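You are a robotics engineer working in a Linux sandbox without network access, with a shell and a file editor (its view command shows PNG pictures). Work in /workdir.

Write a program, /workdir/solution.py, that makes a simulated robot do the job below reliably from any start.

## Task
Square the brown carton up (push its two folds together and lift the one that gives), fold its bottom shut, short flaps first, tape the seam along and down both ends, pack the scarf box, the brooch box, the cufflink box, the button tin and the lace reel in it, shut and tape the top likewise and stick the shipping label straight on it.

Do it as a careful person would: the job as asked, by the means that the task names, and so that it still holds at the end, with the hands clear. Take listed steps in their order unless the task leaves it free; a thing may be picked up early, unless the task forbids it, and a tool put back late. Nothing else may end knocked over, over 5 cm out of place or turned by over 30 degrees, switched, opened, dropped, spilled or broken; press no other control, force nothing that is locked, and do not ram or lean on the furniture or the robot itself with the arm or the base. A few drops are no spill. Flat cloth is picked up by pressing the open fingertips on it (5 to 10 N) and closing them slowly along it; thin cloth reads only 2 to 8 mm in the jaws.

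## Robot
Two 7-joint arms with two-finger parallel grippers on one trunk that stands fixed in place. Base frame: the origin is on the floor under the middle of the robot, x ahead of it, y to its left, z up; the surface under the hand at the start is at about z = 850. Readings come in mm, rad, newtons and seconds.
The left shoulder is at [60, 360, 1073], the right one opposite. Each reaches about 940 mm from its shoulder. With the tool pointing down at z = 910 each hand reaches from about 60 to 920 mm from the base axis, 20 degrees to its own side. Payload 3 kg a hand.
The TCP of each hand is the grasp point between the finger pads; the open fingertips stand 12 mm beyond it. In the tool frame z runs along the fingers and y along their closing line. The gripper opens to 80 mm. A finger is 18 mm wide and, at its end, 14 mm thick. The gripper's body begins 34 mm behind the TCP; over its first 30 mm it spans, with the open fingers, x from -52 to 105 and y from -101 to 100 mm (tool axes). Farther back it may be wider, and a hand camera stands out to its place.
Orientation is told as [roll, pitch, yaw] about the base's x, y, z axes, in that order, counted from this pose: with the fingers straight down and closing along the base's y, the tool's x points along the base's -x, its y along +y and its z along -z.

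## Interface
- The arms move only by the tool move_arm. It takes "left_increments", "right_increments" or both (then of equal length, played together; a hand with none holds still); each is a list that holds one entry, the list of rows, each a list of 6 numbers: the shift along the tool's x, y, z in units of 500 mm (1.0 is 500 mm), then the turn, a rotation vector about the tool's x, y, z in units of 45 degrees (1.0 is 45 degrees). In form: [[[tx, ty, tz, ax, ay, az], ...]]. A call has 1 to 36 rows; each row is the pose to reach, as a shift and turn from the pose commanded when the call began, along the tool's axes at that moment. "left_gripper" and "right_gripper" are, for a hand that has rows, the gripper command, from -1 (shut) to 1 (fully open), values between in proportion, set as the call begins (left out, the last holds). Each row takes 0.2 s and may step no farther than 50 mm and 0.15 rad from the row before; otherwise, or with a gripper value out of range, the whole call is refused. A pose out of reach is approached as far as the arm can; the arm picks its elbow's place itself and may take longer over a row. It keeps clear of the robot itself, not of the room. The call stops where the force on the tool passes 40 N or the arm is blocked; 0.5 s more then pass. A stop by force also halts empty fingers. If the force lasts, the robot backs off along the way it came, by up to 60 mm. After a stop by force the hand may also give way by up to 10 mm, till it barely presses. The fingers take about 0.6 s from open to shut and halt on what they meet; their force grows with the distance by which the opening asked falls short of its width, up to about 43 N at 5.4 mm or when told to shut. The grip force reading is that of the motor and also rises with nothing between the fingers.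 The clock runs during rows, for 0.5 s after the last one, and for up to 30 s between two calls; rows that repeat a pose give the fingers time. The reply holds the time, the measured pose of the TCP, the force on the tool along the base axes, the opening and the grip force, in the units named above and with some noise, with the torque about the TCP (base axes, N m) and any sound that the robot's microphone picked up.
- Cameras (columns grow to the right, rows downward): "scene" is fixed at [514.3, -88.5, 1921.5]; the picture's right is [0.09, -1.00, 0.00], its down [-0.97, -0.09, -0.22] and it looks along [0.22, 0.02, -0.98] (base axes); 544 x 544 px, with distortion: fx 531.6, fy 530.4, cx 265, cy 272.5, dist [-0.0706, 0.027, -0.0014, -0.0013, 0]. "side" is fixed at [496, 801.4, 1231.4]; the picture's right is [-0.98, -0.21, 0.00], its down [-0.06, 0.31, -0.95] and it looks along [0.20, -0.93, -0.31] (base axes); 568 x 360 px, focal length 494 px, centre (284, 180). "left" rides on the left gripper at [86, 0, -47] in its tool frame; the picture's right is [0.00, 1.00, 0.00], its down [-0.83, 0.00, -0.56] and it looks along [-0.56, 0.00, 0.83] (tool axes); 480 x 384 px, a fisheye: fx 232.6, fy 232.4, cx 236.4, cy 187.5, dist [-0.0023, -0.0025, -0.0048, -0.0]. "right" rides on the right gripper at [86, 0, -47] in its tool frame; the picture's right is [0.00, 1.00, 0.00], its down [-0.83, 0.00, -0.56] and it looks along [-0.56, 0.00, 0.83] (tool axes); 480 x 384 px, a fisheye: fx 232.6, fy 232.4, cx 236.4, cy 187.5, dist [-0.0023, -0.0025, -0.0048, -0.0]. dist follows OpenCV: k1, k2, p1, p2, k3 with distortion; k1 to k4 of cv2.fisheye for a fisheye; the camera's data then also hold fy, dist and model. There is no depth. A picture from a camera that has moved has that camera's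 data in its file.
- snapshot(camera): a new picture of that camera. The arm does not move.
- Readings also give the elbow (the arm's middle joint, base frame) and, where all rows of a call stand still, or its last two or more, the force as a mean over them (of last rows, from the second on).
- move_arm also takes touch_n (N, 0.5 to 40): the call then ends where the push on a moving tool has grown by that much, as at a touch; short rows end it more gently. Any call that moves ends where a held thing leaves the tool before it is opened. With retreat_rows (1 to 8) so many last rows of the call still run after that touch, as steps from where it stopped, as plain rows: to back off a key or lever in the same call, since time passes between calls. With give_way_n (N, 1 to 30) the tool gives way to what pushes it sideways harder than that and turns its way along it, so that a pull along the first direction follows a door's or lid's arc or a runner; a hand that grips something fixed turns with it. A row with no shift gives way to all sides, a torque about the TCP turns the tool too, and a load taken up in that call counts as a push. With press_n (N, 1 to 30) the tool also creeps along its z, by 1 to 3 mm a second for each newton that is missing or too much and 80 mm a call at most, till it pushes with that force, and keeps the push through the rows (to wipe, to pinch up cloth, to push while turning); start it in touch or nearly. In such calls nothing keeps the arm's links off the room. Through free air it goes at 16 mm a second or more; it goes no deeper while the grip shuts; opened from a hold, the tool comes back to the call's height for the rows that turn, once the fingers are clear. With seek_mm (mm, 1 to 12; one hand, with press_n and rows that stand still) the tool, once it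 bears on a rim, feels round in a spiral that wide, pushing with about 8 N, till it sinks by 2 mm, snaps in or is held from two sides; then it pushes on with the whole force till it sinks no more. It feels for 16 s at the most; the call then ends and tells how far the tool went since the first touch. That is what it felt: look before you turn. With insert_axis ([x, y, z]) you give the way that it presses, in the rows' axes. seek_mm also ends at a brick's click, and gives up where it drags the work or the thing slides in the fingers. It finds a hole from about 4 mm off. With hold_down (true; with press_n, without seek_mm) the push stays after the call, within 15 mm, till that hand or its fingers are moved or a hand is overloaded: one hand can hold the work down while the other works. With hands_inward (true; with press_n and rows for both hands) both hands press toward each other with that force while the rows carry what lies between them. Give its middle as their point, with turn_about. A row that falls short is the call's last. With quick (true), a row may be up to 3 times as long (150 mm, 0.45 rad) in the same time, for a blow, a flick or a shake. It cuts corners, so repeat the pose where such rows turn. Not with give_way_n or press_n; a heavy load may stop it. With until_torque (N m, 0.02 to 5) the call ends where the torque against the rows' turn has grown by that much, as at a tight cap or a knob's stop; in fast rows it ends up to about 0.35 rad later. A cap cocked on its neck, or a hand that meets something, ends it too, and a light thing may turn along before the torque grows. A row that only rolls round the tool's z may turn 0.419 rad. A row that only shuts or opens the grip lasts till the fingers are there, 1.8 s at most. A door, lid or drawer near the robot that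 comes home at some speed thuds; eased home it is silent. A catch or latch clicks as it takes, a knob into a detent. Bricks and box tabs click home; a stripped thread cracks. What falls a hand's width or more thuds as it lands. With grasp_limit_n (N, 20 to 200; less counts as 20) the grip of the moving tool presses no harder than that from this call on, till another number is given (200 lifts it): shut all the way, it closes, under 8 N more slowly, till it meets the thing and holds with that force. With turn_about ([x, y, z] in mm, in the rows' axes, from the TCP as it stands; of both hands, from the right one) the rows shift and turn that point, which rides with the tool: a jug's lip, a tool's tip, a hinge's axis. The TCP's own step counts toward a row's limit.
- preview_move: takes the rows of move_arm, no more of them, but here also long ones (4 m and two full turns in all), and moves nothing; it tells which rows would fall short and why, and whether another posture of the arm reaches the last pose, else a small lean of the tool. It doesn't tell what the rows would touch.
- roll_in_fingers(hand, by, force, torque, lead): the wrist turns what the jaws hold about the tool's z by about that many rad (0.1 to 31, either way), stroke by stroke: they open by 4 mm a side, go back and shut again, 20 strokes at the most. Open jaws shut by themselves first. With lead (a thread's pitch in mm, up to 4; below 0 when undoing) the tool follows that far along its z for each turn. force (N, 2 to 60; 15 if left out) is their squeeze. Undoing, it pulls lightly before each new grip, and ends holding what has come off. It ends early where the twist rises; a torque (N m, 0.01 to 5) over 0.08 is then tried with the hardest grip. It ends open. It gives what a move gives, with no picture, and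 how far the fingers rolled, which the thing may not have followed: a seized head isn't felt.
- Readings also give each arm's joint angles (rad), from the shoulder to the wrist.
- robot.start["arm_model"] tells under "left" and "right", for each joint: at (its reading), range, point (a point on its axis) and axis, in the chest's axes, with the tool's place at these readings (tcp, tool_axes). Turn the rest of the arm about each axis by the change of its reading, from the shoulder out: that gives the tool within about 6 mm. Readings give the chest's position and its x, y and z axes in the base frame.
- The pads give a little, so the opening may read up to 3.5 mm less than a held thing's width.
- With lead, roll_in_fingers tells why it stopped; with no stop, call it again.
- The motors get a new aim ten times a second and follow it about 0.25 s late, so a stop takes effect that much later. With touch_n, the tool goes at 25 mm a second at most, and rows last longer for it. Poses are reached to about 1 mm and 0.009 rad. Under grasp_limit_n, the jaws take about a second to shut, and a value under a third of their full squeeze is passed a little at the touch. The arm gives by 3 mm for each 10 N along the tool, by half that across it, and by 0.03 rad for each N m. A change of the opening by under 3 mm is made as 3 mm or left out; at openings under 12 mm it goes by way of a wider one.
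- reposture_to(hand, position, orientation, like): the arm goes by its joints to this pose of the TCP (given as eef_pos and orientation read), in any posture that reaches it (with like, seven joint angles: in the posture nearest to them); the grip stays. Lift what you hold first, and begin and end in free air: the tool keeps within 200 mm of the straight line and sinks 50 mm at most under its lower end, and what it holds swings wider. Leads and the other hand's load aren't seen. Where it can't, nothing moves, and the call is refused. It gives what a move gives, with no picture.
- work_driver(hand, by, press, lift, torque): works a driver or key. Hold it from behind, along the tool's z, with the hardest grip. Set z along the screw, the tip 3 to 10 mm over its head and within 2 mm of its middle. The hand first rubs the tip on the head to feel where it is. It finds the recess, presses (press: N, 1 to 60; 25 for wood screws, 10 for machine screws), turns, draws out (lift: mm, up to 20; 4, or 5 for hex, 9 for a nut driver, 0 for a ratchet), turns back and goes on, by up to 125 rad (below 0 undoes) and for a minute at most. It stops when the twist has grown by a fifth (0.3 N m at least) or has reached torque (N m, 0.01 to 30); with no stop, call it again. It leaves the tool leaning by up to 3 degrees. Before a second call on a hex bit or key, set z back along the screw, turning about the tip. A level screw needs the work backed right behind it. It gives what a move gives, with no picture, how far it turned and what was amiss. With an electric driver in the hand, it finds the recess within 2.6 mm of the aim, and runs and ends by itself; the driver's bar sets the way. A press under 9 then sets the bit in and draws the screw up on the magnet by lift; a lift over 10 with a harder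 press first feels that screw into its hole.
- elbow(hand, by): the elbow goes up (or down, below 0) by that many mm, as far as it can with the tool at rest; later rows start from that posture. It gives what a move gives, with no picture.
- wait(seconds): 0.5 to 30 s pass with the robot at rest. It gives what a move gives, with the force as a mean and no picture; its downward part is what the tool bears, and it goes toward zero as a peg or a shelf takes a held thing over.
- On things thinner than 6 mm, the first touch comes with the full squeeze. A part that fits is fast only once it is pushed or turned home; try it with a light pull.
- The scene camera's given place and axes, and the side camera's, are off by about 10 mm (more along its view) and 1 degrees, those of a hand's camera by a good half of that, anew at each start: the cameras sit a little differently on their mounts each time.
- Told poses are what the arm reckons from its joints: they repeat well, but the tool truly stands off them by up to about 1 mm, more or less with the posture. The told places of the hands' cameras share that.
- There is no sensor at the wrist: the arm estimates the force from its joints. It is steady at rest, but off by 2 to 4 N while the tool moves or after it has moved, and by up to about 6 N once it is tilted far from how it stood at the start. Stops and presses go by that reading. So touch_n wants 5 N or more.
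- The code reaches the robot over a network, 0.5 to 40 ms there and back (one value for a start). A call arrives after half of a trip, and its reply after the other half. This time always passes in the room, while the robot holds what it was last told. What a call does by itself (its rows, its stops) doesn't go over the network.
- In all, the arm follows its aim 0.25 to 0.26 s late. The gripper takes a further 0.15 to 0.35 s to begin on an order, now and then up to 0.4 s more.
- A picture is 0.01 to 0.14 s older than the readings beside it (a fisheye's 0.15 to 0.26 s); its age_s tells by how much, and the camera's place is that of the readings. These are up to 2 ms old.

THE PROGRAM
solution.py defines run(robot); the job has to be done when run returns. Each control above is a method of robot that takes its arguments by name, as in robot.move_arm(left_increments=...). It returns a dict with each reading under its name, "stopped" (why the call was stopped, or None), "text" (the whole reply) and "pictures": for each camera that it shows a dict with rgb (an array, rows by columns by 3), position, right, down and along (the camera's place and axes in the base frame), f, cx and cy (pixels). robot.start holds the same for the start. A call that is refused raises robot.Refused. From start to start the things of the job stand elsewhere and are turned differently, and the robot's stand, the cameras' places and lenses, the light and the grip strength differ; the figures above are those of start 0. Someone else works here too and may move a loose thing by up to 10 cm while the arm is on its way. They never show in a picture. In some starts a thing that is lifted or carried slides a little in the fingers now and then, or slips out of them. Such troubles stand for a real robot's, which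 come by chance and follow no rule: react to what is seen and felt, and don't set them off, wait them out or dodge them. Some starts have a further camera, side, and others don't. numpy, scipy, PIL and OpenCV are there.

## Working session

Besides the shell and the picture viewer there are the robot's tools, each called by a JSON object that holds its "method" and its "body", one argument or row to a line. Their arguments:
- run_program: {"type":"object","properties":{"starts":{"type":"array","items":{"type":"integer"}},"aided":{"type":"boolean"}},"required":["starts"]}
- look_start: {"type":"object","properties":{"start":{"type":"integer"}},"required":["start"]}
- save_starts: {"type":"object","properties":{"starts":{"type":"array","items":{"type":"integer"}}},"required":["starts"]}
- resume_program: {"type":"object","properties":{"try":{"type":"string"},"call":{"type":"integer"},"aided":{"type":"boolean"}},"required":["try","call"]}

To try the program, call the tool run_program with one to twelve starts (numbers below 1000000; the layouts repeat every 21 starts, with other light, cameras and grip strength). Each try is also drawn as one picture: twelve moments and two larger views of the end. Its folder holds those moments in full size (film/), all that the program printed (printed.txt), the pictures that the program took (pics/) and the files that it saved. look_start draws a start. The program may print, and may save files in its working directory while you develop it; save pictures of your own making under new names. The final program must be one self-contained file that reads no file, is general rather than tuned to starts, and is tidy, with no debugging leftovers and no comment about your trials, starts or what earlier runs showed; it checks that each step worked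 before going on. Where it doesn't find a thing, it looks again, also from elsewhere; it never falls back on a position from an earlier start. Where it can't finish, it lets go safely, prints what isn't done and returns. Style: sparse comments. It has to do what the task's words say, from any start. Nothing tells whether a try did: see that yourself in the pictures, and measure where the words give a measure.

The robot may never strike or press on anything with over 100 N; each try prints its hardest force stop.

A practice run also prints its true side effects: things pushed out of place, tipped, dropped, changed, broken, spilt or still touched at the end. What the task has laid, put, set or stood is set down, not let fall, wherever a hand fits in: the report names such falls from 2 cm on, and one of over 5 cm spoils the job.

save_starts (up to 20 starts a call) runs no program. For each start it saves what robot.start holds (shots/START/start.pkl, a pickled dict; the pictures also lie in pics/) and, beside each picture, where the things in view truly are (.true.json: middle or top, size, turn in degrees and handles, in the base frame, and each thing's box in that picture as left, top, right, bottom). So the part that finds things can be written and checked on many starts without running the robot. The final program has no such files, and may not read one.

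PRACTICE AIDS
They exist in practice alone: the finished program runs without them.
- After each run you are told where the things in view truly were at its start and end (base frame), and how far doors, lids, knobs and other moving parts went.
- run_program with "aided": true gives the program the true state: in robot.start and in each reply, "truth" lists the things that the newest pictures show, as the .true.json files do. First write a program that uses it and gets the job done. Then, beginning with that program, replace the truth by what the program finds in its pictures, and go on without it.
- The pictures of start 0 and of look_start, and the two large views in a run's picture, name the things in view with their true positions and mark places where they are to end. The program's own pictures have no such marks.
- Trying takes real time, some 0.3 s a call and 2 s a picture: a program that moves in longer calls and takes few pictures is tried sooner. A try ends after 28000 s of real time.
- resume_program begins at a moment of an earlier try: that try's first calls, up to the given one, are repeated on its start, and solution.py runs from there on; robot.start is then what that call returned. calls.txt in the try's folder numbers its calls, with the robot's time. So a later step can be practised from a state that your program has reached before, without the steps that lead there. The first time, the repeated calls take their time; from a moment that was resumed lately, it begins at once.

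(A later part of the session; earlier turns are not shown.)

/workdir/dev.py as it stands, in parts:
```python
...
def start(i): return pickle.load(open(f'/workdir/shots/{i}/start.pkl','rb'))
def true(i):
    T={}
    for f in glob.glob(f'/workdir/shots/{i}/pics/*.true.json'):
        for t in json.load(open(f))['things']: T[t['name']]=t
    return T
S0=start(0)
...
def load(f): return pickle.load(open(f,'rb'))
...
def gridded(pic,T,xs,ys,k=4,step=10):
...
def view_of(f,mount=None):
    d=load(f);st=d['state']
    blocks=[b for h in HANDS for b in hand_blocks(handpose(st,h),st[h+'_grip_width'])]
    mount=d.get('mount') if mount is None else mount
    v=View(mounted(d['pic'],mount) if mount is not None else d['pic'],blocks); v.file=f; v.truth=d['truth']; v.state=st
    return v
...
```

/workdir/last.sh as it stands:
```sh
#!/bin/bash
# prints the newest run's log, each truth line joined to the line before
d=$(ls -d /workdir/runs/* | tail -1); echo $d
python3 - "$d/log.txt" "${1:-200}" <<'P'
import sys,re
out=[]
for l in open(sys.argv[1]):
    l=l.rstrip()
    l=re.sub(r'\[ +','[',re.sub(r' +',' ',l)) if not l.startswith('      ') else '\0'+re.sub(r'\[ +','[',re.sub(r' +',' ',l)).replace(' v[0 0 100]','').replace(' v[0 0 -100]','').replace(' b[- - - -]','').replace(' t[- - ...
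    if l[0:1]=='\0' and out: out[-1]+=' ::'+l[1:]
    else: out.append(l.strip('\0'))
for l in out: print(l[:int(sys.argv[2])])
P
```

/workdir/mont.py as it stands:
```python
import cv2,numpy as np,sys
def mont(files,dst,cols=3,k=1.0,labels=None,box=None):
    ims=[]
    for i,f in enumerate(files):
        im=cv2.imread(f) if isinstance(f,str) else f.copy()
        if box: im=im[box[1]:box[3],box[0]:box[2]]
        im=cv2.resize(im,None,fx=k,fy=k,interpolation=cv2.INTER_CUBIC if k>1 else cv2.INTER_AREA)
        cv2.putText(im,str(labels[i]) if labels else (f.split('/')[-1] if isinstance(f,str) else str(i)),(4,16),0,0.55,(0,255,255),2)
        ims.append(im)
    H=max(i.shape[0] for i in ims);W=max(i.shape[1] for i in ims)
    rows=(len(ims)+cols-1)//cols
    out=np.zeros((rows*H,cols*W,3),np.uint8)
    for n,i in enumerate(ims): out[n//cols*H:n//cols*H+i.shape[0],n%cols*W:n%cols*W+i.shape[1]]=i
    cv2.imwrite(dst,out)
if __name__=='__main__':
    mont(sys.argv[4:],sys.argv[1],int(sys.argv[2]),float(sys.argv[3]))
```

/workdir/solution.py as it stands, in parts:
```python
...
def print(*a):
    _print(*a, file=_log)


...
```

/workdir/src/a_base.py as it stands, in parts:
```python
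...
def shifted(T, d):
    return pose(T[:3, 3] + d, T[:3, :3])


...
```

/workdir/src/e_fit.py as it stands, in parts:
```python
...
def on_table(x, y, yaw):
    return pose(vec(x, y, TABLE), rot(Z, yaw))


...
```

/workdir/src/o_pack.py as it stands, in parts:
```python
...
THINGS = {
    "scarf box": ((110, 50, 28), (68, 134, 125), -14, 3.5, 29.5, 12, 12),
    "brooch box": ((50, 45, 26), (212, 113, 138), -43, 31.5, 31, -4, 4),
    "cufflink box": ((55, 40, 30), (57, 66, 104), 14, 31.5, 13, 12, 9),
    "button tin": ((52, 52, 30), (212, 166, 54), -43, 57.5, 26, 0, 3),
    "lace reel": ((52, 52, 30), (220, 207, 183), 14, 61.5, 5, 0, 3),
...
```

{"method": "resume_program", "body": {
  "try": "069_start1",
  "call": 122,
  "aided": true
}}

```text
start 1: the program ran to its end; ended at 342 s after 58 calls; force stops 0; side effects: pc carton back bottom is still touched; pc gun is still touched; picture: runs/071_start1/film.png
truly, at the start (base frame, mm): brown carton middle [735.0, -85.0, 852.0], turned -106.0 degrees; scarf box middle [646.0, 304.0, 872.0], turned 36.0 degrees; brown carton inside top [692.0, -73.0, 928.0], turned -106.0 degrees; brooch box middle [657.0, 207.0, 871.0], turned 36.0 degrees; cufflink box middle [735.0, 264.0, 873.0], turned 36.0 degrees; button tin middle [706.0, 140.0, 873.0], turned 36.0 degrees; lace reel middle [784.0, 197.0, 873.0], turned 36.0 degrees; shipping label middle [871.0, -428.0, 925.0], turned -84.0 degrees; brown carton back bottom flap middle [608.0, -204.0, 861.0], turned to 0.0 degrees (shut 90.0, open 0.0); brown carton back wall middle [693.0, -229.0, 861.0], turned to 178.0 degrees (shut 90.0, open 0.0); brown carton right bottom flap middle [602.0, -239.0, 854.0], turned to -0.0 degrees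 (shut 90.0, open 0.0); brown carton right wall middle [684.0, -263.0, 854.0], turned to 2.0 degrees (shut 90.0, open 0.0); brown carton front bottom flap middle [650.0, -60.0, 852.0], turned to 0.0 degrees (shut 90.0, open 0.0); brown carton back top flap middle [779.0, -254.0, 861.0], turned to 0.0 degrees (shut 90.0, open 0.0); brown carton left bottom flap middle [664.0, -28.0, 858.0], turned to 0.0 degrees (shut 90.0, open 0.0); brown carton right top flap middle [765.0, -286.0, 854.0], turned to -0.0 degrees (shut 90.0, open 0.0)
truly, at the end (base frame, mm): brown carton middle [672.0, -125.0, 976.0], turned -6.0 degrees; scarf box middle [646.0, 304.0, 872.0], turned 36.0 degrees; brown carton inside top [679.0, -49.0, 1021.0], turned -6.0 degrees; brooch box middle [657.0, 207.0, 871.0], turned 36.0 degrees; cufflink box middle [735.0, 264.0, 873.0], turned 36.0 degrees; button tin middle [706.0, 140.0, 873.0], turned 36.0 degrees; lace reel middle [784.0, 197.0, 873.0], turned 36.0 degrees; shipping label middle [871.0, -428.0, 925.0], turned -84.0 degrees; brown carton back bottom flap middle [683.0, -10.0, 1027.0], turned to 90.3 degrees (shut 90.0, open 0.0); brown carton back wall middle [687.0, 28.0, 976.0], turned to 90.0 degrees (shut 90.0, open 0.0); red tape gun middle [441.0, -31.0, 1049.0], turned -10.0 degrees; brown carton left bottom flap middle [606.0, -41.0, 1023.0], turned to 90.0 degrees (shut 90.0, open 0.0); brown carton front bottom flap middle [675.0, -87.0, 1027.0], turned to 90.2 degrees (shut 90.0, open 0.0); brown carton right bottom flap middle [753.0, -56.0, 1023.0], turned to 90.0 degrees (shut 90.0, open 0.0); brown carton left wall middle [568.0, -37.0, 976.0], turned to 90.0 degrees (shut 90.0, open 0.0); brown carton right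 wall middle [791.0, -60.0, 976.0], turned to 90.0 degrees (shut 90.0, open 0.0)
truly, parts that move: brown carton back bottom flap turns from 90 (shut) to 0 (open) degrees: 0 at the start, 0 to 90.3 on the way, 90.3 at the end; brown carton back wall turns from 90 (shut) to 0 (open) degrees: 178 at the start, 90 to 178 on the way, 90 at the end; brown carton right bottom flap turns from 90 (shut) to 0 (open) degrees: -0 at the start, -0 to 90 on the way, 90 at the end; brown carton right wall turns from 90 (shut) to 0 (open) degrees: 2 at the start, 2 to 90 on the way, 90 at the end; brown carton front bottom flap turns from 90 (shut) to 0 (open) degrees: 0 at the start, 0 to 90.3 on the way, 90.2 at the end; brown carton back top flap turns from 90 (shut) to 0 (open) degrees: 0 at the start, -0.7 to 0.6 on the way, 0.5 at the end; brown carton left bottom flap turns from 90 (shut) to 0 (open) degrees: 0 at the start, 0 to 90 on the way, 90 at the end; brown carton right top flap turns from 90 (shut) to 0 (open) degrees: -0 at the start, -0 to -0 on the way, -0 at the end
```

```bash
cd /workdir && ./last.sh 250; ls runs/071*/pics runs/071*/film
```

```text
/workdir/runs/071_start1
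=== 3 tape_bottom t=248.1
SEEN p1 red tape gun [752. -544.5 0.3] err [1. -0.5 0.3] score 0.50
SEEN p2 red tape gun [752. -544.5 0.3] err [1. -0.5 0.3] score 0.52
[gripped] t=267.3 | r [658 -496 878] e1.0/0.01 F[-0.5 0.3 1.3] w22.1 :: wall=90 b[L90 R90 F90 B90] t[L0 - - -] at [679.9 -50.4 977.2] yaw -5.7 v[1 0 -100]
lifted roller [212.2 -455.9 -121.7] F [1.3 1.5 -5.2] M [-16. 34. 16.] w 22.1 23.6 c[-3.3 1.2 0.8] h[-96.4 -16. -3.5] box [0.1 -0.1] []
free roller [143. -0.5 -55.8] F [-0.1 2.9 -4. ] M [-2. -7. -2.] w 22.1 23.1 c[-2.7 1.5 1.4] h[-96.6 -16. -2.6] box [0.3 -0.2] []
wall roller [123.5 -1.1 -55.7] F [5.6 4.5 -4.3] M [-23. -6. 63.] w 22.1 23.2 c[-3.6 2.7 1. ] h[-96.4 -16.5 -3.5] box [-0.4 -0.3] []
wall roller [118.9 -1.2 -55.6] F [5.2 2.5 -5. ] M [-17. 9. 75.] w 22.7 22.7 c[-3.4 3.6 1.2] h[-96.5 -18.5 -3. ] box [-0.4 -0.3] []
up roller [117.7 -0.8 -32. ] F [4. 2.1 -6.5] M [-8. 26. 53.] w 22.7 22.9 c[-3.9 3. 1. ] h[-95.9 -18.7 -3.3] box [-0.7 -0.3] ['rip']
up roller [117.1 -0.8 -5.4] F [5.4 3.5 -6.2] M [-2. 9. 53.] w 22.7 23.0 c[-2.8 3.3 1.4] h[-95.6 -18.6 -3.4] box [-0.9 -0.5] ['rip']
edge roller [109.6 0. 7.1] F [5. 3.8 -1.8] M [-27. 9. 54.] w 22.7 22.4 c[-3. 3.2 1.9] h[-95.5 -18.2 -3.2] box [0.1 -0.2] ['rip']
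mid roller [26.2 -0. 9.6] F [2.4 3.7 4.5] M [-15. -17. 37.] w 22.7 23.3 c[-2.5 2.9 1.1] h[-96. -18. -3.] box [0.2 -0.2] ['rip, rip']
aside roller [25.6 0.8 9.9] F [1. 3.9 3.5] M [-14. 10. 33.] w 22.4 24.1 c[-2.9 3.5 1.8] h[-95.5 -18.1 -2.5] box [-1.3 0.9] []
end roller [-104.4 -0.9 7.4] F [1.4 4.2 1.1] M [-21. -2. 43.] w 22.7 22.3 c[-2.8 3.6 1.9] h[-96. -17.9 -2.9] box [-1.3 1.7] ['rip, rip, rip, rip']
edge roller [-130.4 -0.5 -12.5] F [1.3 3.9 -4.1] M [-18. -4. -26.] w 22.1 23.2 c[-2.2 1.1 1.9] h[-95.5 -15.2 -2.9] box [-1.3 1.7] []
wall 35 20 roller [-134.5 0. -12.1] F [1.4 3.8 -4. ] M [-8. 15. -14.] w 22.1 23.4 c[-1.9 0.8 1.8] h[-95.2 -15.6 -3. ] box [-1.3 1.7] []
wall 35 12 roller [-125.9 -0.3 -12.5] F [0.7 3.3 -4.1] M [-6. 2. -26.] w 22.1 23.1 c[-2.6 0.8 1.6] h[-95.9 -15.5 -3.1] box [-1.3 1.7] []
wall 35 8 roller [-124.4 0.2 -13.4] F [-1.5 3.4 -4.7] M [-1. 13. -47.] w 22.1 22.9 c[-2.5 0.7 1.7] h[-95.3 -15.3 -3.2] box [-1.3 1.7] ['rip']
wall 35 4 roller [-121.5 0.2 -14.7] F [-2.1 4.7 -3.3] M [-20. -9. -69.] w 22.4 23.0 c[-2.1 -0.3 1.2] h[-95.2 -14.4 -2.9] box [-1.3 1.7] []
wall 35 0 roller [-117.6 0.3 -14.6] F [-2.7 4.2 -3.5] M [-4. -13. -65.] w 23.0 23.5 c[-0.8 -1.9 1.9] h[-94.9 -13.2 -3.3] box [-1.3 1.7] []
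wall 35 -4 roller [-113.6 0.7 -14.7] F [-2.8 3.2 -4.4] M [-6. 8. -81.] w 23.5 22.7 c[-0.3 -2.8 3. ] h[-94.8 -12. -3.3] box [-1.3 1.7] []
wall 25 20 roller [-135. -0.8 -12.8] F [2.4 4.8 -3.7] M [-10. 11. -30.] w 23.8 22.7 c[0.6 -3.2 2.8] h[-94.9 -11.7 -3.4] box [-1.3 1.7] []
wall 25 12 roller [-127.3 -0.5 -12.8] F [0.6 4.3 -5.7] M [-6. 8. -25.] w 23.8 23.4 c[-0.1 -3.5 2.4] h[-94.6 -11.6 -2.9] box [-1.3 1.7] []
wall 25 8 roller [-122.3 -0.6 -13.2] F [1.5 3.3 -4.8] M [7. 27. -23.] w 23.8 23.4 c[-0.1 -3.1 2.8] h[-94.8 -11.2 -3.6] box [-1.3 1.7] []
wall 25 4 roller [-118.7 -0.8 -13.1] F [0.4 5.3 -5.3] M [6. -2. -23.] w 23.8 23.7 c[0.2 -3. 2.2] h[-94.3 -11.1 -3.1] box [-1.3 1.7] []
wall 25 0 roller [-115.9 -0.1 -13.6] F [-1.7 2.8 -5.6] M [9. 12. -54.] w 23.8 22.9 c[0.6 -3.4 2.6] h[-94.8 -11.9 -2.8] box [-1.3 1.7] []
wall 25 -4 roller [-112.5 -0.1 -14.3] F [-4. 3.5 -5.3] M [25. 5. -61.] w 24.4 23.0 c[0.2 -4.4 3.1] h[-94.3 -10.7 -3.5] box [-1.3 1.7] ['rip']
wall 15 20 roller [-134.2 -0.5 -12.1] F [1. 4.6 -4.9] M [5. 3. -26.] w 24.4 23.2 c[-0.1 -4.4 2.9] h[-94. -9.7 -4.1] box [-1.3 1.7] []
wall 15 12 roller [-126.6 -1.3 -12.5] F [-0. 4.3 -5.6] M [22. -7. -18.] w 24.4 23.0 c[0.6 -4.8 3.3] h[-94.3 -10.4 -3.6] box [-1.3 1.7] []
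wall 15 8 roller [-122. -0.5 -12.2] F [1.1 5.3 -2.7] M [-21. -14. -24.] w 24.4 23.0 c[0.8 -4.1 3.6] h[-94.1 -9.7 -3.2] box [-1.3 1.7] []
wall 15 4 roller [-118.3 -0.9 -12.2] F [0.9 3.6 -4. ] M [-7. 8. -16.] w 24.4 22.7 c[0.1 -4.2 2.9] h[-94.8 -9.8 -4. ] box [-1.3 1.7] []
wall 15 0 roller [-115.7 0.1 -14.9] F [-2.2 4. -4.6] M [-12. 8. -65.] w 24.4 23.0 c[-0.1 -4.8 3.3] h[-94.2 -10.1 -4. ] box [-1.3 1.7] []
wall 15 -4 roller [-112.9 0.1 -15.5] F [-4.9 4.5 -5.2] M [18. -15. -61.] w 24.9 23.3 c[0. -5.8 3.9] h[-94. -8.4 -4.5] box [-1. 1.7] []
[-0.6 1.4 1.7 1.6 -1. 1.1 -0.7] [0.3 -0.5 0.4 2.8 2.5 0.9 -0.7]
down roller [-116.2 -1.1 -32.7] F [1.3 2.9 -3.4] M [-12. 5. -30.] w 24.9 23.4 c[0.5 -5.7 3.5] h[-94. -9.2 -3.5] box [-1. 1.7] []
down roller [-116.8 -0.9 -56.9] F [0. 3.8 -5.5] M [13. 4. -21.] w 24.9 22.6 c[0.9 -5.4 3.6] h[-93.6 -8.9 -4.3] box [-1. 1.7] []
[-0.6 1.4 1.7 1.6 -1. 1.1 -0.7] [0.2 -0.4 0.5 2.8 2.5 1. -0.8]
FAILED ['main:1307', 'tape_bottom:1194', 'tape:1184'] end
[fail] t=340.6 | l [676 15 1044] e5.7/0.01 F[2.7 0.7 13.3] w79.8 | r [392 -22 1051] e3.3/0.00 F[0.4 3.8 -5.5] w24.9
[-0.6 1.4 1.7 1.6 -1. 1.1 -0.7] [0.2 -0.4 0.5 2.8 2.5 1. -0.8] :: see wall=90 b[L90 R90 F90 B90] at [679.3 -48.6 976.3] yaw -5.7
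runs/071_start1/film:
00_248s.png
01_262s.png
02_262s.png
03_276s.png
04_293s.png
05_293s.png
06_310s.png
07_310s.png
08_327s.png
09_341s.png
10_341s.png
11_342s.png

runs/071_start1/pics:
156_right.json
156_right.png
159_right.json
159_right.png
161_right.json
161_right.png
170_right.json
170_right.png
174_right.json
174_right.png
192_right.json
192_right.png
193_side.json
193_side.png
194_right.json
194_right.png
201_right.json
201_right.png
202_side.json
202_side.png
203_right.json
203_right.png
211_right.json
211_right.png
212_side.json
212_side.png
213_right.json
213_right.png
218_scene.json
218_scene.png
```

```bash
cd /workdir && python3 - <<'E'
import glob,pickle,collections
r=collections.defaultdict(list)
for f in glob.glob('runs/*/p*.pkl'):
    try: s=pickle.load(open(f,'rb'))['state']
    except Exception: continue
    k=f.split('/')[1].split('_')[1]
    for h in ('left','right'):
        g=s.get(h+'_grasp_force',0)
        if g>5: r[k,h].append((round(g),round(s[h+'_grip_width'])))
for k,v in sorted(r.items()): print(k,sorted(set(v))[-8:])
E
python3 mont.py v/a.png 2 1.4 runs/071_start1/pics/193_side.png runs/071_start1/pics/212_side.png runs/071_start1/p02_right.png runs/071_start1/pics/213_right.png
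```

```text
('start1', 'left') [(18, 0), (18, 40), (18, 44), (18, 49), (23, 3), (23, 4)]
('start1', 'right') [(18, 0), (22, 4), (23, 3), (23, 22), (23, 24), (23, 25), (24, 22), (24, 24)]
('start2', 'left') [(19, 0), (20, 0), (21, 0), (22, 0), (27, 3), (28, 3), (28, 4), (28, 6)]
('start2', 'right') [(21, 0), (22, 0), (27, 1), (27, 3), (27, 22), (28, 0), (28, 3), (28, 22)]
```

View /workdir/v/a.png

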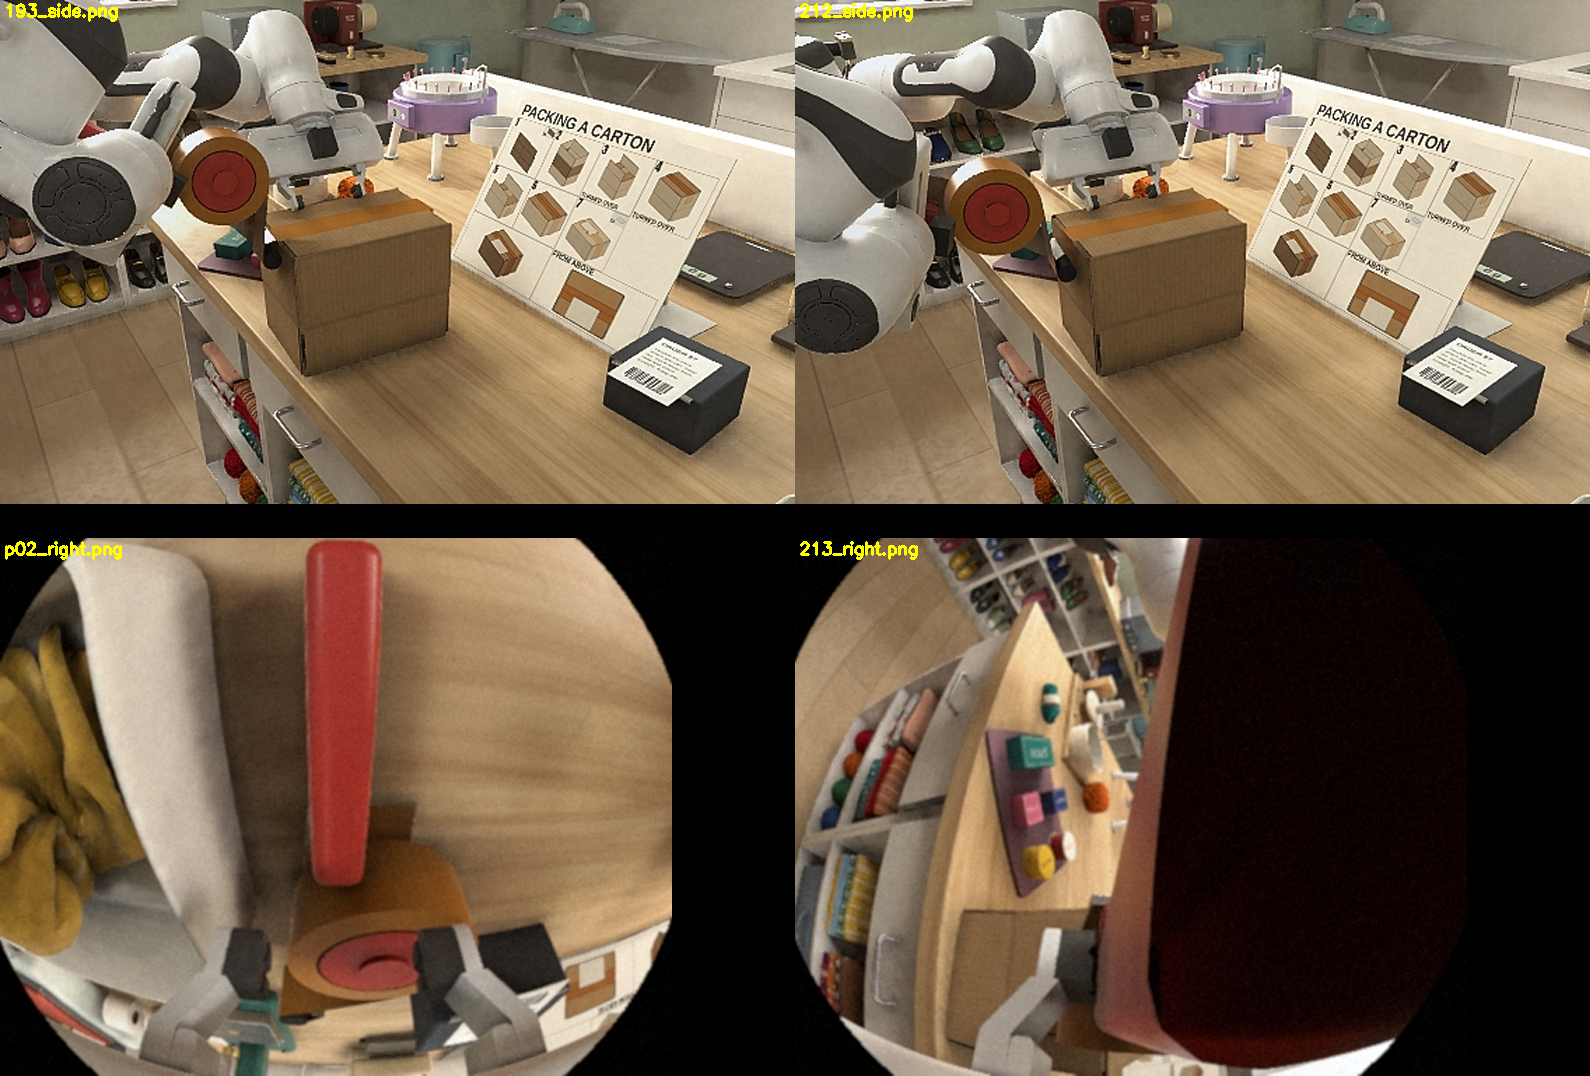

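```bash
cd /workdir && cat dev.py; python3 - <<'E'
exec(open('dev.py').read())
import pickle,glob
print([k for k in S0 if k!='pictures'])
E
```

```text
import glob,pickle,json,sys
for _f in sorted(glob.glob("/workdir/src/[a-z]_*.py")): exec(compile(open(_f).read(),_f,"exec"))
np.set_printoptions(precision=2, suppress=True, linewidth=200)
def start(i): return pickle.load(open(f'/workdir/shots/{i}/start.pkl','rb'))
def true(i):
    T={}
    for f in glob.glob(f'/workdir/shots/{i}/pics/*.true.json'):
        for t in json.load(open(f))['things']: T[t['name']]=t
    return T
S0=start(0)
CH={h:Chain(S0,h) for h in HANDS}
def load(f): return pickle.load(open(f,'rb'))
def iks(h,T,n=30,seed=0):
    rng=np.random.default_rng(seed);c=CH[h];out=[]
    for k in range(n):
        q0=c.zero if k==0 else rng.uniform(c.low,c.high)
        q,e=c.solve(T,q0,rounds=100)
        if e<1: out.append(q)
    return out
def pk(f): return load(f)['pic']
def tri(obs):
    A=np.zeros((3,3));b=np.zeros(3);L=[]
    for pic,px in obs:
        d=rays(pic,np.array(px,float));M=np.eye(3)-np.outer(d,d);A+=M;b+=M@pic['position'];L.append((M,pic['position']))
    p=np.linalg.solve(A,b)
    return p,[round(float(np.linalg.norm(M@(p-c))),1) for M,c in L]
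def gridded(pic,T,xs,ys,k=4,step=10):
    X_=np.arange(xs[0],xs[1],1/k);Y_=np.arange(ys[1],ys[0],-1/k)
    im=plan_view(pic,T,X_,Y_)[:,:,::-1].copy()
    ov=im.copy()
    for x in range(int(np.ceil(xs[0]/step)*step),xs[1],step):
        c=int((x-xs[0])*k);cv2.line(ov,(c,0),(c,im.shape[0]),(255,255,0),1)
    for y in range(int(np.ceil(ys[0]/step)*step),ys[1],step):
        c=int((ys[1]-y)*k);cv2.line(ov,(0,c),(im.shape[1],c),(255,255,0),1)
    im=cv2.addWeighted(im,.75,ov,.25,0)
    for x in range(int(np.ceil(xs[0]/step/2)*step*2),xs[1],step*2): cv2.putText(im,str(x),(int((x-xs[0])*k)-12,im.shape[0]-4),0,.4,(0,255,255),1)
    for y in range(int(np.ceil(ys[0]/step/2)*step*2),ys[1],step*2): cv2.putText(im,str(y),(0,int((ys[1]-y)*k)+4),0,.4,(0,255,255),1)
    return im
from mont import mont
for _c in CH.values(): _c.low[3]=0.47
def track(h,path,q,margin=0.05):
    out=[];worst=0
    for T in path:
        q,e=CH[h].solve(T,q,margin);out.append(q);worst=max(worst,e)
    return np.array(out),worst
def dense(way,step=25,turn=0.15):
    out=[way[0]]
    for a,b in zip(way,way[1:]):
        d,t=gap(a,b);n=max(1,int(max(d/step,t/turn))+1);out+=[blend(a,b,(k+1)/n) for k in range(n)]
    return out
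def elbow(h,q): return CH[h].forward(q)[1][3]
def families(h,way,n=40,zmin=1200):
    P=dense(way);res=[]
    for q in iks(h,P[0],n):
        Q,w=track(h,P,q)
        ez=min(elbow(h,x)[2] for x in Q[::4])
        if ez<zmin: continue
        m=np.minimum(Q-CH[h].low,CH[h].high-Q).min(0)
        res.append((w>1,-m.min(),w,Q[0],Q[-1],m.argmin()+1,elbow(h,Q[0])))
    res.sort(key=lambda r:r[:2])
    for r in res[:4]: print(h,'miss %.0f margin %.2f j%d'%(r[2],-r[1],r[5]),r[3],r[4],r[6].round())
def best(h,way,n=12,zmin=1050,q0=None):
    P=dense(way);res=[]
    for q in (iks(h,P[0],n) if q0 is None else [np.array(q0,float)]):
        Q,w=track(h,P,q)
        ez=min(elbow(h,x)[2] for x in Q[::4])
        if ez<zmin and q0 is None: continue
        m=np.minimum(Q-CH[h].low,CH[h].high-Q).min(0)
        res.append((w>1,-m.min(),w,Q[0],Q[-1],m.argmin()+1,np.abs(np.diff(Q,axis=0)).max()))
    res.sort(key=lambda r:r[:2])
    if not res: return 'none'
    r=res[0];return 'miss %3.0f margin %.2f j%d maxdq %.2f '%(r[2],-r[1],r[5],r[6])+str(r[3].round(1))+str(r[4].round(1))
def handpose(st,h): return pose(st[h+"_eef_pos"],Rotation.from_euler("xyz",st[h+"_orientation"]).as_matrix()@DOWN)
def view_of(f,mount=None):
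    d=load(f);st=d['state']
    blocks=[b for h in HANDS for b in hand_blocks(handpose(st,h),st[h+'_grip_width'])]
    mount=d.get('mount') if mount is None else mount
    v=View(mounted(d['pic'],mount) if mount is not None else d['pic'],blocks); v.file=f; v.truth=d['truth']; v.state=st
    return v
def survey_views(d):
    M=load('/workdir/mounts.pkl')
    return {h:[view_of(f,M[d,h]) for f in sorted(glob.glob(f'{d}/p*_{h}.pkl'))[:5]] for h in HANDS}
def drawn(v,T,edges,blocks=(),k=2,colour=(0,255,0),im=None):
    if im is None: im=cv2.resize(v.pic['rgb'][:,:,::-1],None,fx=k,fy=k,interpolation=cv2.INTER_CUBIC)
    P=apply(T,edges[:,:3]);ok=v.sees(P,[(T@F,h) for F,h in blocks])
    for p in project(v.pic,P[ok]): cv2.circle(im,tuple(int(round((c+.5)*k*16-8)) for c in p),16,colour,-1,cv2.LINE_AA,4)
    return im
def tframe(t,dyaw=0): return on_table(*t['centre'][:2],t['yaw']+dyaw)
def truths(vs,n=None):
    T={} if n is None else true(n)
    for v in vs:
        for t in v.truth or []: T[t['name']]=t
    return T

_dbg=open('/workdir/src/dbg.py').read()
for _name in ('truth','true_front','true_box','true_carton','flat'):
    _a=_dbg.index('def %s('%_name); exec(_dbg[_a:_dbg.index('\n\n\n',_a)])
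def as_A(*vs): return types.SimpleNamespace(last={'truth':[t for v in vs for t in v.truth or []]})
def pfile(d,n): return glob.glob(f'{d}/p{n:02d}_*.pkl')[0]
['stopped', 'text', 'clock', 'left_eef_pos', 'left_orientation', 'left_force', 'left_torque', 'left_grip_width', 'left_grasp_force', 'left_joint angles', 'left_elbow', 'right_eef_pos', 'right_orientation', 'right_force', 'right_torque', 'right_grip_width', 'right_grasp_force', 'right_joint angles', 'right_elbow', 'chest position', 'chest axes', 'arm_model']
```

```bash
cd /workdir && python3 - <<'E'
exec(open('dev.py').read())
ims=[]
G=on_table(751,-544,0)
fs=['runs/071_start1/p01_right.pkl']+sorted(glob.glob('runs/064_start1/p*_right.pkl'))[:5:2]
for f in fs:
    v=view_of(f,load('runs/071_start1/p01_right.pkl')['mount'])
    ims.append(gridded(v.pic,shifted(G,54*Z),(20,190),(-90,70),k=4))
mont(ims,'v/a.png',2,1.0)
E
```

```text
(no output)
```

View /workdir/v/a.png

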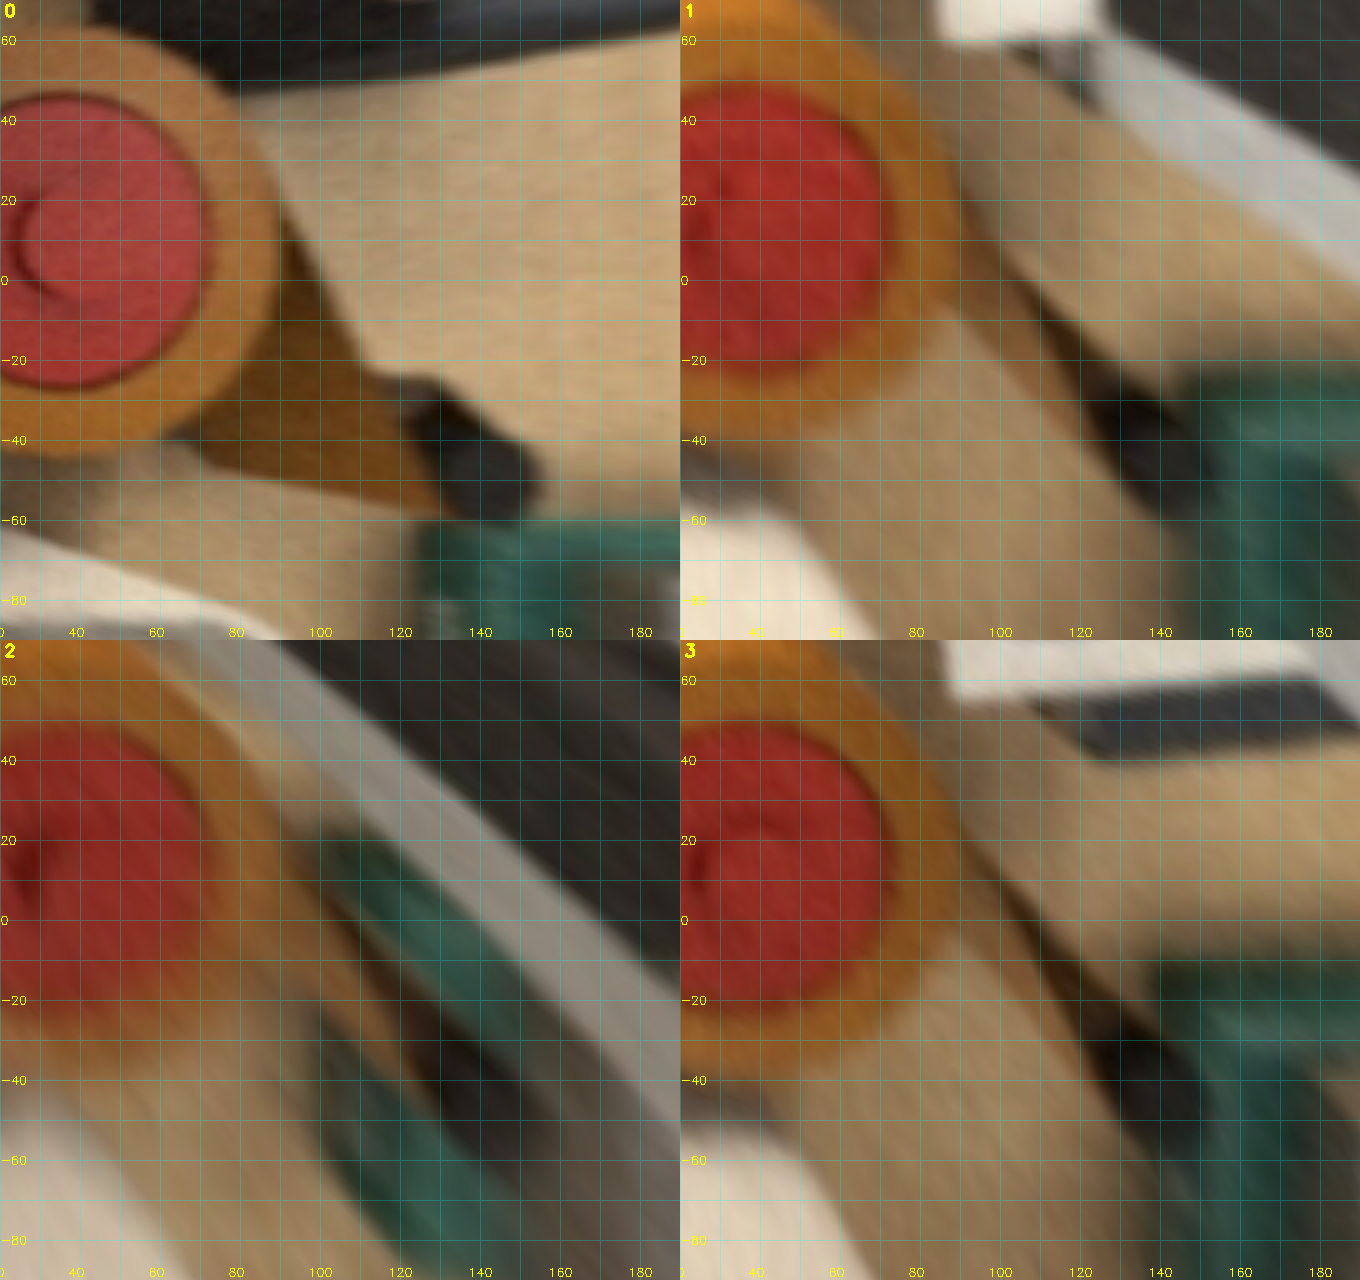

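```bash
cd /workdir; ls shots; python3 - <<'E'
exec(open('dev.py').read())
for n in range(21):
    T=true(n)
    s=f"{n:2d} "
    for k in list(THINGS)+['shipping label','red tape gun','brown carton']:
        t=T.get(k)
        s+= f"{k[:3]}({t['centre'][0]:.0f},{t['centre'][1]:.0f}" + (f",{t['yaw']:.0f}) " if k in('scarf box','shipping label','brown carton') else ") ") if t else f"{k[:3]}- "
    print(s)
E
cat t21.py | head -40
```

```text
0
1
10
11
12
13
14
15
16
17
18
19
2
20
21
22
23
24
25
26
27
28
29
3
30
31
32
33
34
35
36
37
38
39
4
5
6
7
8
9
 0 sca(729,293,11) bro(698,201) cuf(793,219) but(715,119) lac(809,138) shi(895,-419,-88) red- bro(748,-86,-102) 
 1 sca(646,304,36) bro(657,207) cuf(735,264) but(706,140) lac(784,197) shi(871,-428,-84) red- bro(735,-85,-106) 
 2 sca(686,278,83) bro(765,220) cuf(776,315) but(847,210) lac(859,305) shi(984,-318,-89) red- bro(715,-15,-95) 
 3 sca(782,151,-132) bro(751,243) cuf(686,172) but(689,299) lac(625,227) shi(938,-438,-97) red- bro(681,-115,-95) 
 4 sca(742,366,-17) bro(671,300) cuf(763,271) but(646,221) lac(738,192) shi(880,-378,-90) red- bro(692,-41,-63) 
 5 sca(768,333,-44) bro(674,305) cuf(744,239) but(617,245) lac(686,179) shi(865,-373,-93) red- bro- 
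 6 sca(711,286,16) bro(687,191) cuf(780,217) but(710,111) lac(802,137) shi(874,-426,-91) red- bro(725,-89,-83) 
 7 sca(653,274,89) bro(737,225) cuf(739,321) but(820,223) lac(822,319) shi(881,-328,-89) red- bro(714,26,-82) 
 8 sca(885,260,-90) bro(800,308) cuf(800,212) but(717,308) lac(717,212) shi(884,-332,-90) red- bro(720,5,-90) 
 9 sca(885,260,-90) bro(800,308) cuf(800,212) but(717,308) lac(717,212) shi(902,-324,-95) red- bro(711,-20,-101) 
10 sca(885,260,-90) bro(800,308) cuf(800,212) but(717,308) lac(717,212) shi(843,-321,-87) red- bro(683,20,-92) 
11 sca(708,193,163) bro(778,261) cuf(687,288) but(803,340) lac(711,368) shi(904,-316,-90) red- bro(730,-5,-97) 
12 sca(840,250,-87) bro(752,293) cuf(758,197) but(669,288) lac(675,193) shi(944,-378,-90) red- bro(721,-29,-92) 
13 sca(645,240,100) bro(737,207) cuf(720,302) but(818,221) lac(802,316) shi(897,-322,-92) red- bro(667,2,-81) 
14 sca(742,167,-165) bro(766,261) cuf(674,236) but(744,341) lac(652,316) shi(884,-432,-90) red- bro(693,-78,-82) 
15 sca(885,310,-90) bro(800,358) cuf(800,262) but(717,358) lac(717,262) shi(894,-270,-98) red- bro(746,73,-109) 
16 sca(614,379,85) bro(695,325) cuf(703,420) but(778,318) lac(786,414) shi(861,-274,-87) red- bro(675,57,-94) 
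17 sca(638,273,83) bro(716,214) cuf(728,310) but(798,204) lac(810,299) shi(910,-328,-87) red- bro(687,13,-84) 
18 sca(698,203,169) bro(762,277) cuf(667,295) but(777,358) lac(683,377) shi(903,-324,-95) red- bro(710,-34,-69) 
19 sca(691,403,21) bro(677,307) cuf(767,341) but(707,229) lac(797,264) shi(852,-272,-89) red- bro- 
20 sca(794,205,-110) bro(730,279) cuf(698,188) but(652,307) lac(620,216) shi(884,-432,-90) red- bro(680,-52,-56) 
__name__='x'; exec(open('t20.py').read())
print('far')
show(X,[(a,r,75-y,p,l,g) for a,r,y,p,l,g in FAR],-88,20,0)
print('near')
show(-X,[(a,r,75-y,p,l,g) for a,r,y,p,l,g in NEAR],50,8,60)
```

```bash
cd /workdir && cat t20.py; python3 - <<'E'
exec(open('dev.py').read())
# table edge and gun from start pictures
import json
for n in range(21):
    S=start(n)
    print(n, list(S['pictures']), [ (t['name'],t['centre']) for t in true(n).values() if 'gun' in t['name'] or 'tape' in t['name']])
E
```

```text
exec(open('dev.py').read()); exec(open('dry.py').read())
NAMES=['nearW','nearF','farW','farF','leftW','leftF','rightW','rightF']
def clear(T,w,rim,shape,skip=()):
    out=[]
    for b,n in zip(hand_boxes(w),PARTS):
        g=[np.linspace(lo,hi,max(2,int((hi-lo)/3)+1)) if n!='wrist' else np.linspace(lo,hi,6) for lo,hi in b]
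        P=apply(T,np.stack(np.meshgrid(*g),-1).reshape(-1,3))
        for (F,h),m in zip(carton(rim,*shape)[1],NAMES):
            if (n[0]=='f' and m in skip): continue
            out.append((round(box_dist([(-a,a) for a in h],apply(inv(F),P))),n+'/'+m))
    return [f'{n} {d}' for d,n in sorted(out) if d<9]
B=pose(); rim=RIM_DOWN
def show(out,rows,hx,hp,other):
    for ang,r,d,pitch,lean,la in rows:
        T=pushing(B,rim,out,ang,r,sideways(B,pitch,lean),out[0]*(75-d))
        L=flap_grip(B,rim,1,hx,la,pitch=hp)
        shape=(90,ang,other,la,-33) if out[0]<0 else (90,other,ang,la,-33)
        g=hands_gap(L,3.4,T,0)
        print(ang,(T[:3,3]-rim*Z).round(),clear(T,0,rim,shape,['nearF' if out[0]<0 else 'farF']),round(g[0]),g[1],clear(L,3.4,rim,shape,['leftF']))
if __name__=='__main__':
    print('far')
    show(X,[(-15,60,37,28,20,-2),(15,60,37,26,20,-2),(45,60,37,14,20,-2),(65,60,37,6,20,-2),(90,60,37,6,20,-2),(100,58,37,6,18,-10),(112,54,37,6,11,-28),(128,50,37,6,6,-38)],-85,0,0)
    print('near')
    show(-X,[(-25,66,37,42,20,-3),(15,66,37,42,20,-3),(45,62,37,42,20,-2),(65,60,37,42,20,2),(90,57,37,42,20,2),(100,56,37,38,18,-10),(112,54,37,30,11,-28),(126,50,37,20,6,-38)],45,0,60)
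0 ['scene', 'right', 'left', 'side'] []
1 ['scene', 'right', 'left', 'side'] []
2 ['scene', 'right', 'left', 'side'] []
3 ['scene', 'right', 'left', 'side'] []
4 ['scene', 'right', 'left', 'side'] []
5 ['scene', 'right', 'left', 'side'] []
6 ['scene', 'right', 'left', 'side'] []
7 ['scene', 'right', 'left', 'side'] []
8 ['scene', 'right', 'left', 'side'] []
9 ['scene', 'right', 'left', 'side'] []
10 ['scene', 'right', 'left', 'side'] []
11 ['scene', 'right', 'left', 'side'] []
12 ['scene', 'right', 'left', 'side'] []
13 ['scene', 'right', 'left', 'side'] []
14 ['scene', 'right', 'left', 'side'] []
15 ['scene', 'right', 'left', 'side'] []
16 ['scene', 'right', 'left', 'side'] []
17 ['scene', 'right', 'left', 'side'] []
18 ['scene', 'right', 'left', 'side'] []
19 ['scene', 'right', 'left', 'side'] []
20 ['scene', 'right', 'left', 'side'] []
```

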